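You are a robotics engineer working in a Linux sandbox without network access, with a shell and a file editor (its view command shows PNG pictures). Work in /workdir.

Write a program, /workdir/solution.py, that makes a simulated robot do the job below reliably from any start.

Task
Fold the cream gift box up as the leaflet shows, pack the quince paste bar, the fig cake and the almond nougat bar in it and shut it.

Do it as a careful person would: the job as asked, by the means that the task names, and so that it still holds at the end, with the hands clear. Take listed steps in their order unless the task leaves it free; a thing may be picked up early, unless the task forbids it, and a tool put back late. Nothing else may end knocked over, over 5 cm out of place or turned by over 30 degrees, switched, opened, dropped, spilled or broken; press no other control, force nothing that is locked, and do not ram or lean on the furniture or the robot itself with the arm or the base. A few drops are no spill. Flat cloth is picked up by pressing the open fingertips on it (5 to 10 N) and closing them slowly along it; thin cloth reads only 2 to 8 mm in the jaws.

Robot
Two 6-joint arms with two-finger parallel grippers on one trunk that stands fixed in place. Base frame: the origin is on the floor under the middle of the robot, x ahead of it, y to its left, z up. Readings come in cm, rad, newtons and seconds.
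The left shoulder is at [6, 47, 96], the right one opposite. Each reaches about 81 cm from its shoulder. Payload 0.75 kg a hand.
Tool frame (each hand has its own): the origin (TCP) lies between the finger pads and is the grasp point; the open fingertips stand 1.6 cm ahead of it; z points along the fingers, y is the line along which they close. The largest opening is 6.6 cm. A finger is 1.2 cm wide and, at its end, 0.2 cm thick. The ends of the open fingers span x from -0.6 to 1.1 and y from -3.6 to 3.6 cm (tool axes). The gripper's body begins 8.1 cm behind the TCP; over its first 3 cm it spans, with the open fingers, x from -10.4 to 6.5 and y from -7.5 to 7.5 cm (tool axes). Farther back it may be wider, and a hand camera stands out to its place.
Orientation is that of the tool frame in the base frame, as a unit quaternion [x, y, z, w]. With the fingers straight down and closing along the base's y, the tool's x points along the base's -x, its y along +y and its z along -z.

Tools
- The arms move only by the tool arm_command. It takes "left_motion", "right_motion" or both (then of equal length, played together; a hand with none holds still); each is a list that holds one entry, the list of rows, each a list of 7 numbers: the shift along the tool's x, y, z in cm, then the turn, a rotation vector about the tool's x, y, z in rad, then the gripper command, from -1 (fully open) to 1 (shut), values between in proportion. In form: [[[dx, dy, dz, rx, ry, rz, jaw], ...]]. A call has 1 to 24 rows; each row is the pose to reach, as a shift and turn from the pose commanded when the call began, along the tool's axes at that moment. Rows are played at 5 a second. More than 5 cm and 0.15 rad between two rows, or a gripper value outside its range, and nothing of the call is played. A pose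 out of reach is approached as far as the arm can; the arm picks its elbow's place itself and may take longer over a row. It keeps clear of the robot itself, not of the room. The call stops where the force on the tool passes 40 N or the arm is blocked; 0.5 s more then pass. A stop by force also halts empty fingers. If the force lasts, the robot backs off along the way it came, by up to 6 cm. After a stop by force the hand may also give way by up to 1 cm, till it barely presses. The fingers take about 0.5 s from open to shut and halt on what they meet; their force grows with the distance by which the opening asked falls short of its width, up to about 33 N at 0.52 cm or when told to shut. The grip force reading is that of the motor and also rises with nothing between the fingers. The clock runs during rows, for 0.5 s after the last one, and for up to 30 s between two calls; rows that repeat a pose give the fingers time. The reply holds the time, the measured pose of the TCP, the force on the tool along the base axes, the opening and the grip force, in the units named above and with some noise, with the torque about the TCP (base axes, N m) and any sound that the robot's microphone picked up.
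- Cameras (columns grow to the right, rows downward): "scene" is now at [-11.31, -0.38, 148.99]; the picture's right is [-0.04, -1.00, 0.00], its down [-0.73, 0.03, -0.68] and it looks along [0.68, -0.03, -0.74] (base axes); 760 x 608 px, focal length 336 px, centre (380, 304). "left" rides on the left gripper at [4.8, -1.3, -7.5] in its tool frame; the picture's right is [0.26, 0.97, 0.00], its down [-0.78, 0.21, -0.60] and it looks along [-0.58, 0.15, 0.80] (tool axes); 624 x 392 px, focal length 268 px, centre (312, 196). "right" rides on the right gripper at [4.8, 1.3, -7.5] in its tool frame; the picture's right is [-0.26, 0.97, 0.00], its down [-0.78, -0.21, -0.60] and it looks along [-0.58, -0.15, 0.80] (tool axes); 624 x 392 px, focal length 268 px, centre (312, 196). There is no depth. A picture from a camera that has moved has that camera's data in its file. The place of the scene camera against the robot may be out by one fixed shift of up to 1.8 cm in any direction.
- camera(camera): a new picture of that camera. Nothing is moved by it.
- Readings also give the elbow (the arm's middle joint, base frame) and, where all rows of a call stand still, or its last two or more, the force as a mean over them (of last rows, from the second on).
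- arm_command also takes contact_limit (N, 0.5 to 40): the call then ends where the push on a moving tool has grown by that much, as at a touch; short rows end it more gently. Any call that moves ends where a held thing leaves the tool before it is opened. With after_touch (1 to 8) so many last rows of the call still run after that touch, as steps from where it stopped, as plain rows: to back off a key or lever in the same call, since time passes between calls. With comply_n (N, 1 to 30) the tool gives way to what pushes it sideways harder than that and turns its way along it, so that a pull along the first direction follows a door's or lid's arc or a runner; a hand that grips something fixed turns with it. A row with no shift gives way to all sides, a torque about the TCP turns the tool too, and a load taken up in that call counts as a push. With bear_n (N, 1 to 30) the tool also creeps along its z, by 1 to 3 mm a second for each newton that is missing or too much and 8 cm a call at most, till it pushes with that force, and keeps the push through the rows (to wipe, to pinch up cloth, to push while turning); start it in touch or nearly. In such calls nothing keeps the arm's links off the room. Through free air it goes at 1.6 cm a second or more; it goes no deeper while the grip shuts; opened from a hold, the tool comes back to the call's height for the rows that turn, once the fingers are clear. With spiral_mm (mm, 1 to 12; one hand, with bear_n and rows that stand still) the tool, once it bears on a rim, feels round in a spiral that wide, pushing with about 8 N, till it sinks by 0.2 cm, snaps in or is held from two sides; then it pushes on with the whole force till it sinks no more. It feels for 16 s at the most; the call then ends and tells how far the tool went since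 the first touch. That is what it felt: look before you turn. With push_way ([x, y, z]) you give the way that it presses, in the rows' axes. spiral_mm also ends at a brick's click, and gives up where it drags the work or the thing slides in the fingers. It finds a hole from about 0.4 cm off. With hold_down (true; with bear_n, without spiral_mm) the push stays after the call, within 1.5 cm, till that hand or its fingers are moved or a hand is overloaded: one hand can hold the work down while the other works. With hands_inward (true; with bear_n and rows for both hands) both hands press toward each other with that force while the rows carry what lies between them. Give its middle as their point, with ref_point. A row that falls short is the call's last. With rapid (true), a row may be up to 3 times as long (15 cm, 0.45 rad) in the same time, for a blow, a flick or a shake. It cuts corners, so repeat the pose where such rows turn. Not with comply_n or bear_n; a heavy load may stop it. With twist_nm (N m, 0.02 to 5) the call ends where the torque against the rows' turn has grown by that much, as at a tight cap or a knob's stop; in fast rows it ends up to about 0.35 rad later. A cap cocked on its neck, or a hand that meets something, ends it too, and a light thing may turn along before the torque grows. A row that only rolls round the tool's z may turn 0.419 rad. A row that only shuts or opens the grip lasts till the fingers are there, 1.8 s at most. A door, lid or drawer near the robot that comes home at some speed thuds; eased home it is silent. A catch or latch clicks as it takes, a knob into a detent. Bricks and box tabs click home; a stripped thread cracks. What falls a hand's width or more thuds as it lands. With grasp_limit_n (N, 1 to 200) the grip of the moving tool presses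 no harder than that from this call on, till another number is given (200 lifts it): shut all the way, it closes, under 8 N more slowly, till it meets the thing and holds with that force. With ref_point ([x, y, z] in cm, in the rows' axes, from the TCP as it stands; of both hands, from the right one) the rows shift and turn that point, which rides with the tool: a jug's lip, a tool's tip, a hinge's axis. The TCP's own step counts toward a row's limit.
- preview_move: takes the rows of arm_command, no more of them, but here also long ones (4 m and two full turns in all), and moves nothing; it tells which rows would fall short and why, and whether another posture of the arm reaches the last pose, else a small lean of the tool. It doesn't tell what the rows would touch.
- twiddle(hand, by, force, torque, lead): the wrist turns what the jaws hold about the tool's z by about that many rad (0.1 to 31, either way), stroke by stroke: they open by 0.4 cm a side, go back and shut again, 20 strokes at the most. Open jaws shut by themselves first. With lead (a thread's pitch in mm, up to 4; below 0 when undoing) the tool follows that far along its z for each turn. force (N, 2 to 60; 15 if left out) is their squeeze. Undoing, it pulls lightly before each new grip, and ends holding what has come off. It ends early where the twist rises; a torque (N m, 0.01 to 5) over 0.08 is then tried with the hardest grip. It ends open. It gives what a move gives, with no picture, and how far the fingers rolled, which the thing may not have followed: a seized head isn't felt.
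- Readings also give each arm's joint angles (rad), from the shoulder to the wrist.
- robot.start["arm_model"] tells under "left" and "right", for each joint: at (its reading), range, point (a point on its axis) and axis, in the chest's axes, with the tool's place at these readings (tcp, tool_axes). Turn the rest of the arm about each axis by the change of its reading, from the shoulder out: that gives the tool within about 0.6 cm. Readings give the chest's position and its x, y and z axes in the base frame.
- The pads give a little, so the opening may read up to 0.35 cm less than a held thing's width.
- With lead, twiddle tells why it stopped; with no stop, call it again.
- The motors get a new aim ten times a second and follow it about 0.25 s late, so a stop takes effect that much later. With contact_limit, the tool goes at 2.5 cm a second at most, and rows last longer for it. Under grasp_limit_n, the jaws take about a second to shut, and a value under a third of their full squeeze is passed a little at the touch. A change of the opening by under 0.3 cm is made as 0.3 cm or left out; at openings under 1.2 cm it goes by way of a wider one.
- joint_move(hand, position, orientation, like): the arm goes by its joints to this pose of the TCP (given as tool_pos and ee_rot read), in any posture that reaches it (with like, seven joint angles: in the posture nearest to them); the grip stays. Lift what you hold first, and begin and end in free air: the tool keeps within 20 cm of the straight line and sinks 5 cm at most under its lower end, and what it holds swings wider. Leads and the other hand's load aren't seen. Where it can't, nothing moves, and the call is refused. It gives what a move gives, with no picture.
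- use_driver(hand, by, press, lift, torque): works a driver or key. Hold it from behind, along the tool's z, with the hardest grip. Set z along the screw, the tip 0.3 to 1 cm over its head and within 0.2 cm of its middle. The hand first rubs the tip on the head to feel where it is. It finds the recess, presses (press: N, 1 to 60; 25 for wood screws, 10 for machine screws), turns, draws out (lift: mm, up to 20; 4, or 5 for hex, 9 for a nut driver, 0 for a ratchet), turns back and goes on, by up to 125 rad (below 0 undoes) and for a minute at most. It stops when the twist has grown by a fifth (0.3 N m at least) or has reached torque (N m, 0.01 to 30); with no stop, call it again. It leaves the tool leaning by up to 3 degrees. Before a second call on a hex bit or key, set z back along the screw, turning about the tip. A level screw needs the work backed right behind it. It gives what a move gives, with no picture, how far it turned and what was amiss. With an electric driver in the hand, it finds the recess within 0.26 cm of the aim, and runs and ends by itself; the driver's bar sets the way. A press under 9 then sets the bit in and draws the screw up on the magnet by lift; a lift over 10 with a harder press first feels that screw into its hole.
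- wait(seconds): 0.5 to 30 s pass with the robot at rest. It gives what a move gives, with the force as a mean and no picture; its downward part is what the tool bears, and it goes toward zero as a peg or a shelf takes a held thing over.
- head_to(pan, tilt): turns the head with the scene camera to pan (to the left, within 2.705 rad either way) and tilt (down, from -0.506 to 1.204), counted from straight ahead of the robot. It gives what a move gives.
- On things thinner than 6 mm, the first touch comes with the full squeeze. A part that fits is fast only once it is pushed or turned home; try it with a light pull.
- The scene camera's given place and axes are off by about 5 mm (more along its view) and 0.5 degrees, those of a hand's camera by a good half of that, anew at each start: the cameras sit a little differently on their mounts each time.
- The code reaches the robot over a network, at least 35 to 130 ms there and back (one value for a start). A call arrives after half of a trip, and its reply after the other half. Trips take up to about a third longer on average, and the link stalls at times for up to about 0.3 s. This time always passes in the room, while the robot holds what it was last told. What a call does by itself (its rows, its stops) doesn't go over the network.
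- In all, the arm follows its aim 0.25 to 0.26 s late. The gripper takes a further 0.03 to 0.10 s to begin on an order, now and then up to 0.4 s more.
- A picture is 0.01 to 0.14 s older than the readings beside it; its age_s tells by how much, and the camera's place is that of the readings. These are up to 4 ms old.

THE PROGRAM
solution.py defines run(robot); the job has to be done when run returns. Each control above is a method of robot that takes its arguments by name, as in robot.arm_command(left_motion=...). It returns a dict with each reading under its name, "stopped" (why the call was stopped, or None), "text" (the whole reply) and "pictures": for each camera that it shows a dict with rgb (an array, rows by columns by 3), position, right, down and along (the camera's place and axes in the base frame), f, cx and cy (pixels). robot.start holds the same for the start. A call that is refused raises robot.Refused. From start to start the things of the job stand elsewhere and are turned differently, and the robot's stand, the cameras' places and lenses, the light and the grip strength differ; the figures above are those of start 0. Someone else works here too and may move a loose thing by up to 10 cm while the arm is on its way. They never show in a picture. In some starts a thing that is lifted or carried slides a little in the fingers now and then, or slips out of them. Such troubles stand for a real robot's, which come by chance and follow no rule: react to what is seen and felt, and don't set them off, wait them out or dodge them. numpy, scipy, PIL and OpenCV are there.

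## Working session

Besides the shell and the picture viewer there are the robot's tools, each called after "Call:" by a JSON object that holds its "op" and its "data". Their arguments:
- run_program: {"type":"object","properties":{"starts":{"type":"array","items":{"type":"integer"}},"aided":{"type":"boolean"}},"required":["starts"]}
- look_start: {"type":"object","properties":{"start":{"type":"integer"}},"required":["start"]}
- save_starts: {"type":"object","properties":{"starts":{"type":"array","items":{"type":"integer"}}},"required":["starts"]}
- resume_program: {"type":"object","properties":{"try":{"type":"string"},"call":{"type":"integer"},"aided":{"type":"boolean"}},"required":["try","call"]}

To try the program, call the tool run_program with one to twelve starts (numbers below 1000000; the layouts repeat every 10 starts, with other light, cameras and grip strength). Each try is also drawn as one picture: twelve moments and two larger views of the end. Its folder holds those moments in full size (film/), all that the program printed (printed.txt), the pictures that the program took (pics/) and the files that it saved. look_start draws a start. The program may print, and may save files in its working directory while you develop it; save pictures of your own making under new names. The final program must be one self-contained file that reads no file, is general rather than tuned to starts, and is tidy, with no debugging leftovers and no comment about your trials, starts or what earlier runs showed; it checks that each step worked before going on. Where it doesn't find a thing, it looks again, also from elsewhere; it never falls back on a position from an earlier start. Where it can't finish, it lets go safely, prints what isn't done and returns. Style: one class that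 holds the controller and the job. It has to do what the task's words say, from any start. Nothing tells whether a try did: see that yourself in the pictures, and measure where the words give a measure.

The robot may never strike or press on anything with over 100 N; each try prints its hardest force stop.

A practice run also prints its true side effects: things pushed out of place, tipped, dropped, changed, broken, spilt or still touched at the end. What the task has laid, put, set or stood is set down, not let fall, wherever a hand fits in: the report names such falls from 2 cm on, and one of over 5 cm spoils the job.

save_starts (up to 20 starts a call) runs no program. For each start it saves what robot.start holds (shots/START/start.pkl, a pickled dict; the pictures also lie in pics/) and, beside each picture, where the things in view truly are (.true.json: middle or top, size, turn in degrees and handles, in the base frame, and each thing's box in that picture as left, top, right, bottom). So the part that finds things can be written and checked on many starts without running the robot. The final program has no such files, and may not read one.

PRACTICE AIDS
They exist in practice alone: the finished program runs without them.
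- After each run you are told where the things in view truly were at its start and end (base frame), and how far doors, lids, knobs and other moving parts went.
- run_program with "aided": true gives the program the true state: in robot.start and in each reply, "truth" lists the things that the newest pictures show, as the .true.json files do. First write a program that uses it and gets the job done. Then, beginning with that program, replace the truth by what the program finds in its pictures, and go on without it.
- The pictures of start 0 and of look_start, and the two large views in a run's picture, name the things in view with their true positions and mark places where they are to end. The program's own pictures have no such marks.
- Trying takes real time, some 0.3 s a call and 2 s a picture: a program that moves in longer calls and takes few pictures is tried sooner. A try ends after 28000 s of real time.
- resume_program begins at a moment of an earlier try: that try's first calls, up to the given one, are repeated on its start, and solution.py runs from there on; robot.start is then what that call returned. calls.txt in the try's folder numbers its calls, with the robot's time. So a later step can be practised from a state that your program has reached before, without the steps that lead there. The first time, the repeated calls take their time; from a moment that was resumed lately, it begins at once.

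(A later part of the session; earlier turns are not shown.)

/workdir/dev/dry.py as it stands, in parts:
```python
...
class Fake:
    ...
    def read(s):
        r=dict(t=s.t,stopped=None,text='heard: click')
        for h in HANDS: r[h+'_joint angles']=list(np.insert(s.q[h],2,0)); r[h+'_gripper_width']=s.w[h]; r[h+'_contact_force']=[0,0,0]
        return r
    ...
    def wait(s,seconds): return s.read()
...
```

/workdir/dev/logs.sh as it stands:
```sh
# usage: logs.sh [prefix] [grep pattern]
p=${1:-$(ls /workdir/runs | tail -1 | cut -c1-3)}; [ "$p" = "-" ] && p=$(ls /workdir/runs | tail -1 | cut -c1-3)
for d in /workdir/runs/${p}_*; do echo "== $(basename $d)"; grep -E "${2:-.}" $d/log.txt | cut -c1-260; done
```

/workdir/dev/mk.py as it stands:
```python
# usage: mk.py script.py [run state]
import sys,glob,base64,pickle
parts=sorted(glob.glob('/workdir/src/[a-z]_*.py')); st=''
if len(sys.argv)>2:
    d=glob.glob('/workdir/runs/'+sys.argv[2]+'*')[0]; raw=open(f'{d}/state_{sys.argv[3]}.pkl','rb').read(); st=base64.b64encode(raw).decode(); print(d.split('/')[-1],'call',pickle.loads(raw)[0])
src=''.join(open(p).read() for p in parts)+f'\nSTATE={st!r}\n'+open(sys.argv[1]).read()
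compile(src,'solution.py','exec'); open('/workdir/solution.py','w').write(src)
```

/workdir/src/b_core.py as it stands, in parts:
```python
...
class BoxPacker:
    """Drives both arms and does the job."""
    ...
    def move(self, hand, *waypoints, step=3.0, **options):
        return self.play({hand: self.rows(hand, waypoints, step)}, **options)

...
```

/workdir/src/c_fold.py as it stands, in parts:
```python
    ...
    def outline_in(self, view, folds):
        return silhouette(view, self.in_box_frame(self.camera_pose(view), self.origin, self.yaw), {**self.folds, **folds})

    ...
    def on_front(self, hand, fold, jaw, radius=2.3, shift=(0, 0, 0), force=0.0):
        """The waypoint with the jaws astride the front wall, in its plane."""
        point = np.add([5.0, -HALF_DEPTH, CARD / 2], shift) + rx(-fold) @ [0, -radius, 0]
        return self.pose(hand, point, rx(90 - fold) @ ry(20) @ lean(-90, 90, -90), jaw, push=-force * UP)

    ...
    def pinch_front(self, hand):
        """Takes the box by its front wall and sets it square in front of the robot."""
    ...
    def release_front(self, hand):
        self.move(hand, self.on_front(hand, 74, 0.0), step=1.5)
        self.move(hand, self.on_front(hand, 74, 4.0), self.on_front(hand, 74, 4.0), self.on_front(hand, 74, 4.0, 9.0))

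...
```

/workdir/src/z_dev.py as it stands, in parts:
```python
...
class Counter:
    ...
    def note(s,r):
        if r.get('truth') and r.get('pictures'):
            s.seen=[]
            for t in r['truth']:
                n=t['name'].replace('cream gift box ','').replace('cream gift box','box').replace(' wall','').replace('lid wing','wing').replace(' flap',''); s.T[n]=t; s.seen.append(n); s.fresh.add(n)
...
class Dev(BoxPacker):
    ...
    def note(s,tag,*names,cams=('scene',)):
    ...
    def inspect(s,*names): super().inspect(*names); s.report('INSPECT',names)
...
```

```bash
cd /workdir; ls runs | tail -4; sh dev/logs.sh - 'INSPECT|PRINT|FAILED|Error|MOVED|TEXT|END|carry' | cut -c1-200
```

```text
057_start7
058_start0
058_start3
058_start8
== 058_start0
#28 37s carry qui True [39.5 30.2 84. ] -> [39. 46. 50.] true [39.1, 45.8, 75.0] 49.0 0
#42 59s carry fig True [ 50.4  41.5 142.5] -> [50. 46. 50.] true [50.4, 46.2, 75.0] 49.0 0
#56 82s carry alm True [ 67.4 -39.8 100.5] -> [ 56. -46. -50.] true [55.4, -45.8, 75.0] 130.0 0
#143 231s    INSPECT at [39.4  1.4] err [0.16 0.18] 1.2 front:42/40
#158 250s    INSPECT at [37.6  0.4] err [0.2  0.19] 0.3 front:0/70
#173 269s    INSPECT at [37.4  0.1] err [0.18 0.17] 0.9 front:0/73
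#173 269s FAILED t('lid','tuck'); b.park(); b.note('END','lid','tuck','left wing','right wing')
== 058_start3
#28 36s carry qui True [55.6 33.5 -3. ] -> [56. 46. 50.] true [55.3, 45.7, 75.0] 50.0 0
#42 56s carry fig True [34.4 41.  36. ] -> [34. 46. 50.] true [33.7, 46.1, 75.0] 50.0 0
   #46 TEXT ["right hand out of reach, approached as far as the arm can: row 4 (row 4: the arm would meet the robot's body; short by 0.4 cm and 0.0 rad)"]
   #48 TEXT ["right hand out of reach, approached as far as the arm can: row 1 (row 1: the arm would meet the robot's body; short by 1.3 cm and 0.017 rad)"]
#51 75s carry alm False [ 23.5 -27.6  67.5] -> [ 34. -46. -50.] true [23.1, -28.1, 75.0] 67.0 0
   #55 TEXT ["right hand out of reach, approached as far as the arm can: row 4 (row 4: the arm would meet the robot's body; short by 1.0 cm and 0.0 rad)"]
   #57 TEXT ["right hand out of reach, approached as far as the arm can: row 1 (row 1: the arm would meet the robot's body; short by 1.2 cm and 0.017 rad)"]
#60 96s carry alm False [ 23.5 -27.6  67.5] -> [ 34. -46. -50.] true [23.1, -28.1, 75.0] 67.0 0
   #64 TEXT ["right hand out of reach, approached as far as the arm can: row 4 (row 4: the arm would meet the robot's body; short by 1.4 cm and 0.0 rad)"]
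   #66 TEXT ["right hand out of reach, approached as far as the arm can: row 1 (row 1: the arm would meet the robot's body; short by 1.2 cm and 0.017 rad)"]
#69 118s carry alm False [ 23.5 -27.6  67.5] -> [ 34. -46. -50.] true [23.1, -28.1, 75.0] 67.0 0
   #73 TEXT ["right hand out of reach, approached as far as the arm can: row 4 (row 4: the arm would meet the robot's body; short by 1.2 cm and 0.0 rad)"]
   #75 TEXT ["right hand out of reach, approached as far as the arm can: row 1 (row 1: the arm would meet the robot's body; short by 1.3 cm and 0.017 rad)"]
#78 138s carry alm False [ 23.5 -27.6  67.5] -> [ 34. -46. -50.] true [23.1, -28.1, 75.0] 67.0 0
   #82 TEXT ["right hand out of reach, approached as far as the arm can: row 4 (row 4: the arm would meet the robot's body; short by 1.1 cm and 0.0 rad)"]
   #84 TEXT ["right hand out of reach, approached as far as the arm can: row 1 (row 1: the arm would meet the robot's body; short by 1.3 cm and 0.017 rad)"]
#87 160s carry alm False [ 23.5 -27.6  67.5] -> [ 34. -46. -50.] true [23.1, -28.1, 75.0] 67.0 0
   #91 TEXT ["right hand out of reach, approached as far as the arm can: row 4 (row 4: the arm would meet the robot's body; short by 1.3 cm and 0.0 rad)"]
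   #93 TEXT ["right hand out of reach, approached as far as the arm can: row 1 (row 1: the arm would meet the robot's body; short by 1.4 cm and 0.017 rad)"]
#96 181s carry alm False [ 23.5 -27.6  67.5] -> [ 34. -46. -50.] true [23.1, -28.1, 75.0] 67.0 0
   #100 TEXT ["right hand out of reach, approached as far as the arm can: row 4 (row 4: the arm would meet the robot's body; short by 1.0 cm and 0.0 rad)"]
   #102 TEXT ["right hand out of reach, approached as far as the arm can: row 1 (row 1: the arm would meet the robot's body; short by 1.5 cm and 0.017 rad)"]
#105 202s carry alm False [ 23.5 -27.6  67.5] -> [ 34. -46. -50.] true [23.1, -28.1, 75.0] 67.0 0
#106 207s FAILED Traceback (most recent call last):
    b.prepare(); b.mark('ready'); b.fold_up(); b.pack(); b.mark('packed'); b.inspect('lid'); b.shut(); b.inspect('lid','tuck'); b.park(); b.note('END','lid','tuck','left wing','right wing')
== 058_start8
#32 40s carry qui True [ 28.5  29.3 144. ] -> [34. 46. 50.] true [33.8, 45.8, 75.0] 50.0 0
#47 67s carry fig True [ 62.7  32.  144. ] -> [56. 46. 50.] true [55.8, 45.5, 75.0] -130.0 0
#61 89s carry alm True [ 37.7 -27.7  18. ] -> [ 38. -46. -50.] true [37.6, -46.3, 75.0] -50.0 0
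#124 187s    INSPECT at [38.7 -0. ] err [0.45 0.29] 0.4 front:43/42
#139 206s    INSPECT at [38.1  0.3] err [0.41 0.28] 0.2 front:72/70
#188 274s    INSPECT at [37.3  0.4] err [0.44 0.25] 0.2 back:74/?
#217 316s    INSPECT at [37.5  0.8] err [0.39 0.37] 0.2 Lbe:76/77 Lfe:76/76
#246 358s    INSPECT at [37.7  0.7] err [0.43 0.37] 0.4 Rfe:17/76 Rbe:74/80
#275 401s    INSPECT at [37.7  0.6] err [0.41 0.31] 0.5 Rfe:74/80 Rbe:81/84
#309 464s    INSPECT at [37.7  0.5] err [0.41 0.23] 0.7 Louter:48/40
   #337 TEXT ['stopped in row 6 (left hand): the force on the tool passed its limit at 40 N (the readings are from after the stop); the commanded pose is now the measured one']
   #339 TEXT ['stopped in row 9 (left hand): the force on the tool passed its limit at 40 N (the readings are from after the stop); the commanded pose is now the measured one']
   #341 TEXT ['stopped in row 16 (left hand): the force on the tool passed its limit at 40 N (the readings are from after the stop) (hand on the other arm); the commanded pose is now the measured one'
   #342 TEXT ['stopped in row 6 (left hand): the force on the tool passed its limit at 42 N (the readings are from after the stop) (hand on the other arm); the commanded pose is now the measured one']
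   #348 TEXT ['stopped in row 3 (left hand): the force on the tool passed its limit at 40 N (the readings are from after the stop) (hand on the other arm); the commanded pose is now the measured one']
   #354 TEXT ['stopped in row 4 (left hand): the force on the tool passed its limit at 40 N (the readings are from after the stop); the commanded pose is now the measured one']
   #360 TEXT ['stopped in row 4 (left hand): the force on the tool passed its limit at 40 N (the readings are from after the stop); the commanded pose is now the measured one']
#371 563s    INSPECT at [37.   1.1] err [0.48 0.05] -0.0 front:67/? back:68/? Louter:57/60 Ltop:82/64 Linner:98/2
   #401 TEXT ['stopped in row 7 (left hand): the force on the tool passed its limit at 40 N (the readings are from after the stop); the commanded pose is now the measured one']
   #406 TEXT ['heard: click, click']
#420 638s    INSPECT at [37.1  1.9] err [0.39 0.3 ] 0.6 front:90/? back:87/? Louter:89/90
#454 702s    INSPECT at [37.1  2. ] err [0.41 0.34] -0.1 Rfe:74/82 Router:45/39
   #480 TEXT ['heard: click, click']
#492 760s    INSPECT at [37.2  1.9] err [0.33 0.22] 0.5 front:90/? back:88/? Router:89/90
#508 790s carry qui True [34.  46.2 51. ] -> [37.24  7.33  4.25] true [36.6, 7.5, 75.3] 3.0 0
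#526 826s carry fig True [55.9 46.  49.5] -> [37.26  2.58  2.33] true [36.7, 2.2, 75.3] -178.0 0
#544 861s carry alm True [ 38.  -46.2 130.5] -> [37.47 -2.8   2.31] true [37.2, -2.9, 75.3] 3.0 0
#555 877s    INSPECT at [36.7  2.2] err [0.29 0.24] 0.2 lid:0/-1
#564 893s FAILED spect('lid','tuck'); b.park(); b.note('END','lid','tuck','left wing','right wing')
```

```bash
cd /workdir && tail -22 runs/058_start8/log.txt | cut -c1-200; sed -n '/^#309/,/^#420/p' runs/058_start8/log.txt | cut -c1-170 | grep -v TEXT; cat > dev/insp.py <<'E'
# usage: insp.py file.pkl [redo]  -> draws the three views with the fitted outline
import sys,glob,pickle,os
src=''.join(open(p).read() for p in sorted(glob.glob('/workdir/src/[a-y]_*.py'))); exec(src)
np.set_printoptions(precision=2,suppress=True,linewidth=200)
def load(f):
    views,names,st,T=pickle.load(open(f,'rb'))
    views=[{k:(np.float32(v) if k in('red','green','blue','card','wood') else v) for k,v in w.items()} for w in views]
    b=BoxPacker.__new__(BoxPacker); b.__dict__.update(st); b.folds=dict(b.folds); b.latched=set()
    V={v['camera']:v for v in views}; b.take=lambda c:V[c]; b.arrive=lambda *a:0; b.keep=lambda *a:0
    return b,views,names,T
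def draw(b,views):
    ims=[]
    for v in views:
        im=np.uint8(np.dstack([v['blue'],v['green'],v['red']])); m=b.outline_in(v,{})
        cs,_=cv2.findContours(m,cv2.RETR_LIST,cv2.CHAIN_APPROX_NONE); im=im.copy(); cv2.drawContours(im,cs,-1,(255,0,0),1)
        if v['camera']=='scene': im=cv2.resize(im[130:376,240:520],None,fx=392/246,fy=392/246)[:392]
        else: im=im[:,80:544]
        ims.append(im)
    return np.hstack(ims)
if __name__=='__main__':
    rows=[]
    for f in sys.argv[1:]:
        b,views,names,T=load(f); b.inspect(*names); print(f,{n:(round(b.folds[n]),T.get(n,{}).get('now')) for n in names}); rows.append(draw(b,views))
    cv2.imwrite('/workdir/v/b.png',np.vstack(rows))
E
ls runs/058_start0/*.pkl; python3 dev/insp.py runs/058_start0/insp_158.pkl runs/058_start8/insp_246.pkl
```

```text
#534 842s    see alm right err [ 0.6 -0. ] 0.5
#536 847s pick alm True width 4.09 grip 2.5
#544 861s carry alm True [ 38.  -46.2 130.5] -> [37.47 -2.8   2.31] true [37.2, -2.9, 75.3] 3.0 0
#549 870s MARK packed
#555 877s    INSPECT at [36.7  2.2] err [0.29 0.24] 0.2 lid:0/-1
#560 888s    look bare 0.04 shift 0.1 at [36.8  2.3] err [0.4  0.26] 0.1 
#564 893s    held 0.20 lid:0 Lwing:8 box [36.3, 2.0, 74.1] -87.0 F [-5 -3 16] [ 1 -1  0]
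#564 893s FAILED spect('lid','tuck'); b.park(); b.note('END','lid','tuck','left wing','right wing')
                                                                                             ~~~~~~^^
  File "solution.py", line 1325, in shut
    self.fold_tuck("right")
    ~~~~~~~~~~~~~~^^^^^^^^^
  File "solution.py", line 1241, in fold_tuck
    self.arrive({hand: at(-20, 8.0)})
    ~~~~~~~~~~~^^^^^^^^^^^^^^^^^^^^^^
  File "solution.py", line 818, in arrive
    if abs(inverse(hand, tip, axes) - self.goal[hand])[3:].max() > 0.7:
           ~~~~~~~^^^^^^^^^^^^^^^^^
  File "solution.py", line 104, in inverse
    raise OutOfReach(f"the {hand} arm is too short")
<run_path>.OutOfReach: the right arm is too short

#309 464s    INSPECT at [37.7  0.5] err [0.41 0.23] 0.7 Louter:48/40
#309 464s MARK raising_left_side
#314 475s    look bare 0.00 shift 0.6 at [38.3  0.5] err [0.99 0.21] -0.6 back:74/64
#321 488s    upright [-12.3   -0.76   5.29] Louter:89 Ltop:6 Linner:9 front:67 back:64 box [37.3, 0.3, 74.1] -89.0 F [-1 -1 -5] [ 4 -1 19]
#324 492s    level [-11.52  -1.07   5.41] Louter:102 Ltop:8 Linner:9 front:63 back:62 box [37.3, 0.3, 74.1] -89.0 F [-5 -6 10] [ 3 -2 19]
#334 509s    touch front:~59 back:~71 Rfe:80 Rbe:108 box [37.3, 0.3, 74.1] -89.0 F [-4 -3  7] [  4 -11  21]
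#336 511s    pressed front:~57 back:~77 Rfe:80 Rbe:100 box [37.4, 0.3, 74.1] -89.0 F [-6 -4 13] [-7  4 22]
#338 513s    top [-11.54  -0.38   6.12] Louter:98 Ltop:33 Linner:6 front:~58 back:79 box [37.6, -0.1, 74.1] -90.0 F [5 2 3] [-1  2  1]
#340 516s    astride Louter:101 Ltop:39 Linner:6 front:~59 back:75 box [37.7, -0.4, 74.1] -90.0 F [4 1 3] [ 2 -1  0]
#343 522s    squeezed 0.00 Louter:89 Ltop:88 Linner:-4 front:~61 back:67 box [37.9, -0.8, 74.1] -91.0 F [-3 -2  3] [ 3 -2  0]
#347 530s    gripped 0.00 [-7.98  1.49  5.53] Louter:101 Ltop:100 Linner:-17 front:~66 back:68 box [37.9, -0.8, 74.1] -91.0 F [ 9  8 34] [0 0 3]
#349 531s    slid 0.00 [-7.84  1.48  5.67] Louter:102 Ltop:92 Linner:-7 front:~65 back:66 box [37.9, -0.8, 74.1] -91.0 F [-2 -3  4] [1 1 3]
#353 540s    gripped 0.00 [-8.03  1.42  5.6 ] Louter:100 Ltop:97 Linner:-13 front:~63 back:64 box [37.9, -0.8, 74.1] -91.0 F [ 9  9 33] [0 0 0]
#355 541s    slid 0.00 [-7.95  1.39  5.68] Louter:101 Ltop:87 Linner:-6 front:~62 back:64 box [37.9, -0.8, 74.1] -91.0 F [-3 -1  4] [2 0 1]
#359 549s    gripped 0.00 [-8.08  1.39  5.64] Louter:100 Ltop:92 Linner:-13 front:~61 back:62 box [37.9, -0.7, 74.1] -91.0 F [ 5  6 33] [0 0 0]
#361 551s    slid 0.00 [-7.98  1.37  5.72] Louter:100 Ltop:83 Linner:-4 front:~61 back:63 box [37.9, -0.7, 74.1] -91.0 F [-2 -2  3] [0 0 0]
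#364 554s    released Louter:60 Ltop:64 Linner:2 front:~64 back:~62 box [36.5, 1.1, 74.1] -88.0 F [ 0  0 -6] [ 2 -1  0]
#371 563s    INSPECT at [37.   1.1] err [0.48 0.05] -0.0 front:67/? back:68/? Louter:57/60 Ltop:82/64 Linner:98/2
#371 563s MARK latching_left_side
#376 575s    look bare 0.00 shift 0.7 at [37.7  1.2] err [1.17 0.12] -0.7 Ltop:82/64 Linner:98/2
#383 588s    upright [-12.09  -0.66   5.3 ] Louter:71 Ltop:71 Linner:2 front:66 back:65 box [36.6, 1.1, 74.1] -88.0 F [ 0  0 -4] [ 9 -7 22]
#386 592s    level [-10.48  -1.55   5.64] Louter:82 Ltop:77 Linner:9 front:67 back:66 box [36.6, 1.2, 74.1] -88.0 F [ 1 -5 12] [ 6 -5 21]
#393 605s    look bare 0.00 shift 0.7 at [37.   1.3] err [0.41 0.1 ] 0.3 Lbe:89/112 Lfe:89/111 Louter:89/81 Ltop:46/79 Linner:25/9
#396 608s    touch front:~65 back:~68 Rfe:82 Rbe:96 box [36.6, 1.2, 74.1] -88.0 F [ 1 -2  9] [ 8 -8 24]
#398 611s    pressed front:~87 back:~84 Rfe:79 Rbe:92 box [36.6, 1.2, 74.1] -88.0 F [0 0 4] [-2  3 19]
#400 613s    top [-11.45  -0.47   5.62] Louter:74 Ltop:92 Linner:16 front:~87 back:~84 box [36.6, 1.2, 74.1] -88.0 F [-7 -5 23] [-2  3 18]
#402 615s    astride Louter:81 Ltop:88 Linner:21 front:~86 back:~85 box [36.6, 1.2, 74.1] -88.0 F [9 5 0] [-1  0  4]
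#405 620s    squeezed 0.92 Louter:90 Ltop:70 Linner:110 front:~84 back:~82 box [36.6, 1.3, 74.1] -88.0 F [4 1 0] [0 0 3]
#408 624s    gripped 0.92 [-10.23  -0.81   2.  ] Louter:90 Ltop:80 Linner:100 front:~84 back:~82 box [36.6, 1.2, 74.1] -88.0 F [6 3 0] [0 0 2]
#410 625s    slid 0.92 [-10.6   -1.19   0.9 ] Louter:90 Ltop:80 Linner:100 front:~85 back:~83 box [36.5, 1.6, 74.1] -88.0 F [4 3 7] [0 0 2]
#413 629s    released Louter:90 Ltop:80 Linner:99 front:~85 back:~83 box [36.5, 1.6, 74.1] -88.0 F [ 0  0 -5] [0 0 2]
#420 638s    INSPECT at [37.1  1.9] err [0.39 0.3 ] 0.6 front:90/? back:87/? Louter:89/90
runs/058_start0/insp_143.pkl
runs/058_start0/insp_158.pkl
runs/058_start0/insp_173.pkl
runs/058_start0/state_cleared.pkl
runs/058_start0/state_folding_front_wall+.pkl
runs/058_start0/state_folding_front_wall.pkl
runs/058_start0/state_raising_front_wall.pkl
runs/058_start0/state_ready.pkl
runs/058_start0/state_surveyed.pkl
runs/058_start0/insp_158.pkl {'front': (0, 70.3)}
runs/058_start8/insp_246.pkl {'right front ear': (12, 75.7), 'right back ear': (77, 80.2)}
```

View /workdir/v/b.png

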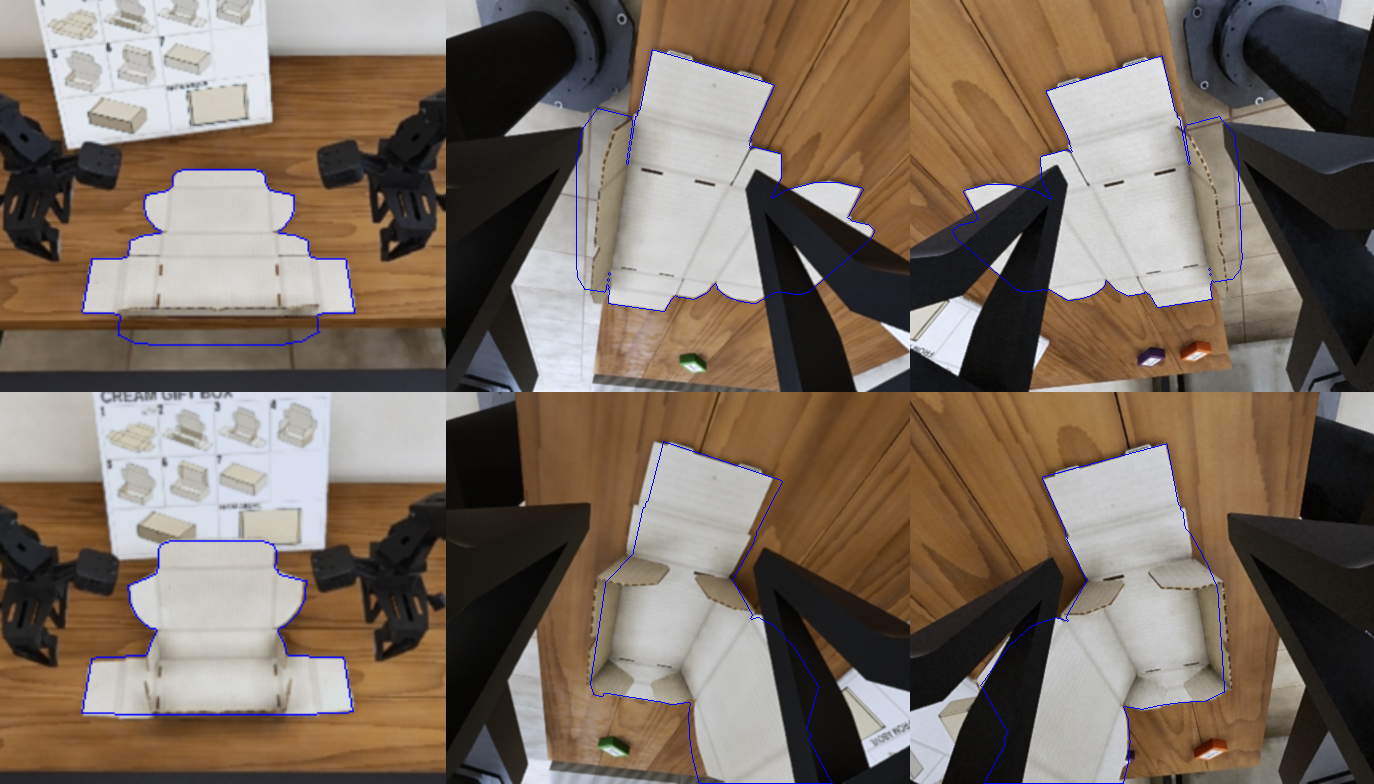

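```bash
cd /workdir && cat > dev/s21.py <<'E'
def script(b):
    for secs in (2,4,8,16):
        b.pinch_front("right")
        b.move("right", *[b.on_front("right", fold, 0.0, force=4) for fold in range(78, 139, 10)], hold=1)
        b.reading=b.robot.wait(seconds=secs)
        b.note("turned", "front")
        b.move("right", *[b.on_front("right", fold, 0.0) for fold in range(124, 73, -10)])
        b.release_front("right"); b.folds['front']=72.
        b.note("rest after %d"%secs, "front")
    for k in range(2):
        b.reading=b.robot.wait(seconds=30); b.note("later", "front")
E
python3 dev/mk.py dev/s21.py 058_start8 raising_front_wall
```

```text
058_start8 call 124
```

Call:
{"op": "resume_program", "data": {"try": "058_start8", "call": 124, "aided": true}}

```text
start 8: the program ran to its end; ended at 342 s after 56 calls; force stops 0; side effects: none; picture: runs/059_start8/film.png
truly, at the start (base frame, cm): cream gift box middle [35.8, -1.9, 74.1], turned -126.0 degrees; quince paste bar middle [28.2, 29.0, 75.0], turned -36.0 degrees; cream gift box inside top [36.2, -2.1, 74.3], turned -126.0 degrees; fig cake middle [62.7, 31.8, 75.0], turned -33.0 degrees; almond nougat bar middle [37.6, -28.0, 75.0], turned 18.0 degrees; cream gift box right back ear middle [35.2, -16.9, 74.1], turned to 0.0 degrees (shut 90.0, open 0.0); cream gift box right lid wing middle [43.0, -20.7, 74.1], turned to 0.0 degrees (shut 90.0, open 0.0); cream gift box back wall middle [42.7, -6.8, 74.1], turned to -0.0 degrees (shut 90.0, open 0.0); cream gift box right outer wall middle [28.3, -12.4, 74.1], turned to -0.0 degrees (shut 90.0, open 0.0); cream gift box lid middle [49.4, -11.6, 74.1], turned to -0.0 degrees (shut 90.0, open 0.0); cream gift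 box right wall top middle [26.5, -14.9, 74.1], turned to 0.0 degrees (shut 90.0, open 0.0); cream gift box right inner wall middle [24.8, -17.2, 74.1], turned to 0.0 degrees (shut 90.0, open 0.0); cream gift box left inner wall middle [46.9, 13.5, 74.1], turned to 0.0 degrees (shut 90.0, open 0.0); cream gift box left wall top middle [45.2, 11.1, 74.1], turned to 0.0 degrees (shut 90.0, open 0.0); cream gift box tuck flap middle [55.7, -16.2, 74.1], turned to -0.0 degrees (shut 90.0, open 0.0); cream gift box left front ear middle [36.4, 13.1, 74.1], turned to -0.0 degrees (shut 90.0, open 0.0)
truly, at the end (base frame, cm): cream gift box middle [36.9, -0.2, 74.2], turned -90.0 degrees; quince paste bar middle [33.8, 45.8, 75.0], turned 50.0 degrees; cream gift box inside top [37.3, -0.2, 74.3], turned -90.0 degrees; fig cake middle [55.8, 45.5, 75.0], turned -130.0 degrees; almond nougat bar middle [37.6, -46.3, 75.0], turned -50.0 degrees; cream gift box front wall middle [30.4, -0.3, 76.7], turned to 72.0 degrees (shut 90.0, open 0.0); cream gift box right front ear middle [30.6, -12.8, 76.6], turned to 3.6 degrees (shut 90.0, open 0.0); cream gift box right outer wall middle [37.0, -13.2, 74.2], turned to -0.0 degrees (shut 90.0, open 0.0); cream gift box left inner wall middle [36.8, 18.7, 74.2], turned to 0.0 degrees (shut 90.0, open 0.0); cream gift box left wall top middle [36.8, 15.8, 74.2], turned to 0.0 degrees (shut 90.0, open 0.0); cream gift box left front ear middle [30.3, 12.2, 76.6], turned to -1.2 degrees (shut 90.0, open 0.0); cream gift box right wall top middle [37.0, -16.2, 74.2], turned to 1.1 degrees (shut 90.0, open 0.0); cream gift box left outer wall middle [36.8, 12.8, 74.2], turned to 0.2 degrees (shut 90.0, open 0.0); cream gift box right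 inner wall middle [37.0, -19.1, 74.2], turned to 0.2 degrees (shut 90.0, open 0.0); cream gift box left back ear middle [45.1, 12.3, 74.2], turned to 1.0 degrees (shut 90.0, open 0.0); cream gift box back wall middle [45.3, -0.2, 74.2], turned to 0.1 degrees (shut 90.0, open 0.0)
truly, parts that move: cream gift box right back ear turns from 90 (shut) to 0 (open) degrees: 0 at the start, 0 to 0.4 on the way, 0.4 at the end; cream gift box right lid wing turns from 90 (shut) to 0 (open) degrees: 0 at the start, 0 to 0 on the way, 0 at the end; cream gift box back wall turns from 90 (shut) to 0 (open) degrees: -0 at the start, -0 to 1.3 on the way, 0.1 at the end; cream gift box right outer wall turns from 90 (shut) to 0 (open) degrees: -0 at the start, -0 to 0.1 on the way, -0 at the end; cream gift box lid turns from 90 (shut) to 0 (open) degrees: -0 at the start, -0 to -0 on the way, 0 at the end; cream gift box right wall top turns from 90 (shut) to 0 (open) degrees: 0 at the start, 0 to 1.2 on the way, 1.1 at the end; cream gift box right inner wall turns from 90 (shut) to 0 (open) degrees: 0 at the start, 0 to 0.3 on the way, 0.2 at the end; cream gift box left inner wall turns from 90 (shut) to 0 (open) degrees: 0 at the start, 0 to 0 on the way, 0 at the end
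```

```bash
cd /workdir && sh dev/logs.sh | cut -c1-120; sed -n '/^#139/,/^#217/p' runs/058_start8/log.txt | cut -c1-130
```

```text
== 059_start8
#129 193s    pinched 0.26 front:74 box [38.4, -0.4, 74.1] -93.0 F [-3 -4  0] [-1  1  0]
#133 200s    turned front:136 box [38.0, -0.2, 74.1] -92.0 F [-1 -3  0] [ 4 -2 11]
#137 206s    rest after 2 front:74 box [37.7, -0.1, 74.2] -91.0 F [-2 -1  0] [-4  1 -5]
#139 207s    look bare 0.01 shift 0.7 at [38.2  0.2] err [0.5  0.32] -0.0 
#142 211s    pinched 0.20 front:76 box [37.7, -0.1, 74.6] -91.0 tilt 2 F [-1  0  0] [-6  5 -6]
#146 220s    turned front:136 box [37.2, -0.2, 74.2] -89.0 F [ 0 -1  0] [ 6 -8  4]
#150 226s    rest after 4 front:72 box [36.9, -0.5, 74.2] -90.0 F [ 0 -1  0] [-3  2 -5]
#155 230s    pinched 0.20 front:76 box [37.0, -0.5, 74.7] -90.0 tilt 1 F [-1  0  0] [-7  4 -6]
#159 243s    turned front:137 box [37.3, -0.2, 74.1] -90.0 F [ 0 -1  0] [ 5 -6  5]
#163 249s    rest after 8 front:72 box [36.9, -0.4, 74.2] -90.0 F [0 0 0] [-6  3 -4]
#168 253s    pinched 0.20 front:76 box [37.0, -0.4, 74.7] -89.0 tilt 2 F [0 0 0] [-6  4 -7]
#172 274s    turned front:137 box [37.4, -0.1, 74.1] -90.0 F [ 0 -1  0] [ 3 -4  5]
#176 280s    rest after 16 front:72 box [36.9, -0.2, 74.2] -90.0 F [0 0 0] [-7  4 -3]
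#178 311s    later front:72 box [36.9, -0.2, 74.2] -90.0 F [0 0 0] [-1  0 -2]
#180 342s    later front:72 box [36.9, -0.2, 74.2] -90.0 F [0 0 0] [0 0 0]
#139 206s    INSPECT at [38.1  0.3] err [0.41 0.28] 0.2 front:72/70
#139 206s MARK folding_front_wall
#144 212s    pinched 0.20 front:76 box [37.7, -0.1, 74.6] -91.0 tilt 1 F [ 4  4 -1] [-7  5 -5]
#151 224s    under front:51 back:0 Lwing:1 box [36.7, -0.3, 82.3] -91.0 tilt 18 F [-5 -9  3] [ 0  1 -3]
#154 228s    pinched 0.26 front:71 back:3 Lwing:37 box [36.8, -0.3, 74.8] -90.0 tilt 1 F [ 5 11 -1] [ 4 -2  2]
#163 239s    held front:70 back:7 Lwing:38 box [37.1, 0.1, 74.1] -90.0 F [3 6 0] [ 4 -2 21]
#165 244s    pushed back:82 lid:8 Lwing:29 box [37.1, 0.1, 74.1] -90.0 F [ 3 11 -7] [ 5 -4 20]
#177 262s    pushed back:~136 lid:? Lwing:27 box [37.0, 0.2, 74.2] -89.0 F [2 4 6] [ 1 -4 22]
#181 266s    back done back:~73 lid:? Lwing:19 box [37.0, 0.2, 74.1] -89.0 F [ 3  6 -5] [ 2 -4 22]
#188 274s    INSPECT at [37.3  0.4] err [0.44 0.25] 0.2 back:74/?
#188 274s MARK folding_back_wall
#202 295s    pushed back:64 Lbe:151 box [37.0, 0.3, 74.1] -89.0 F [-3 -6  3] [ 6 -6 27]
#206 299s    look bare 0.00 shift 0.7 at [38.1  0.5] err [1.13 0.22] 0.7 
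#209 307s    pushed front:68 Lfe:149 box [37.0, 0.3, 74.1] -89.0 F [0 2 3] [ 6 -6 27]
#217 316s    INSPECT at [37.5  0.8] err [0.39 0.37] 0.2 Lbe:76/77 Lfe:76/76
```

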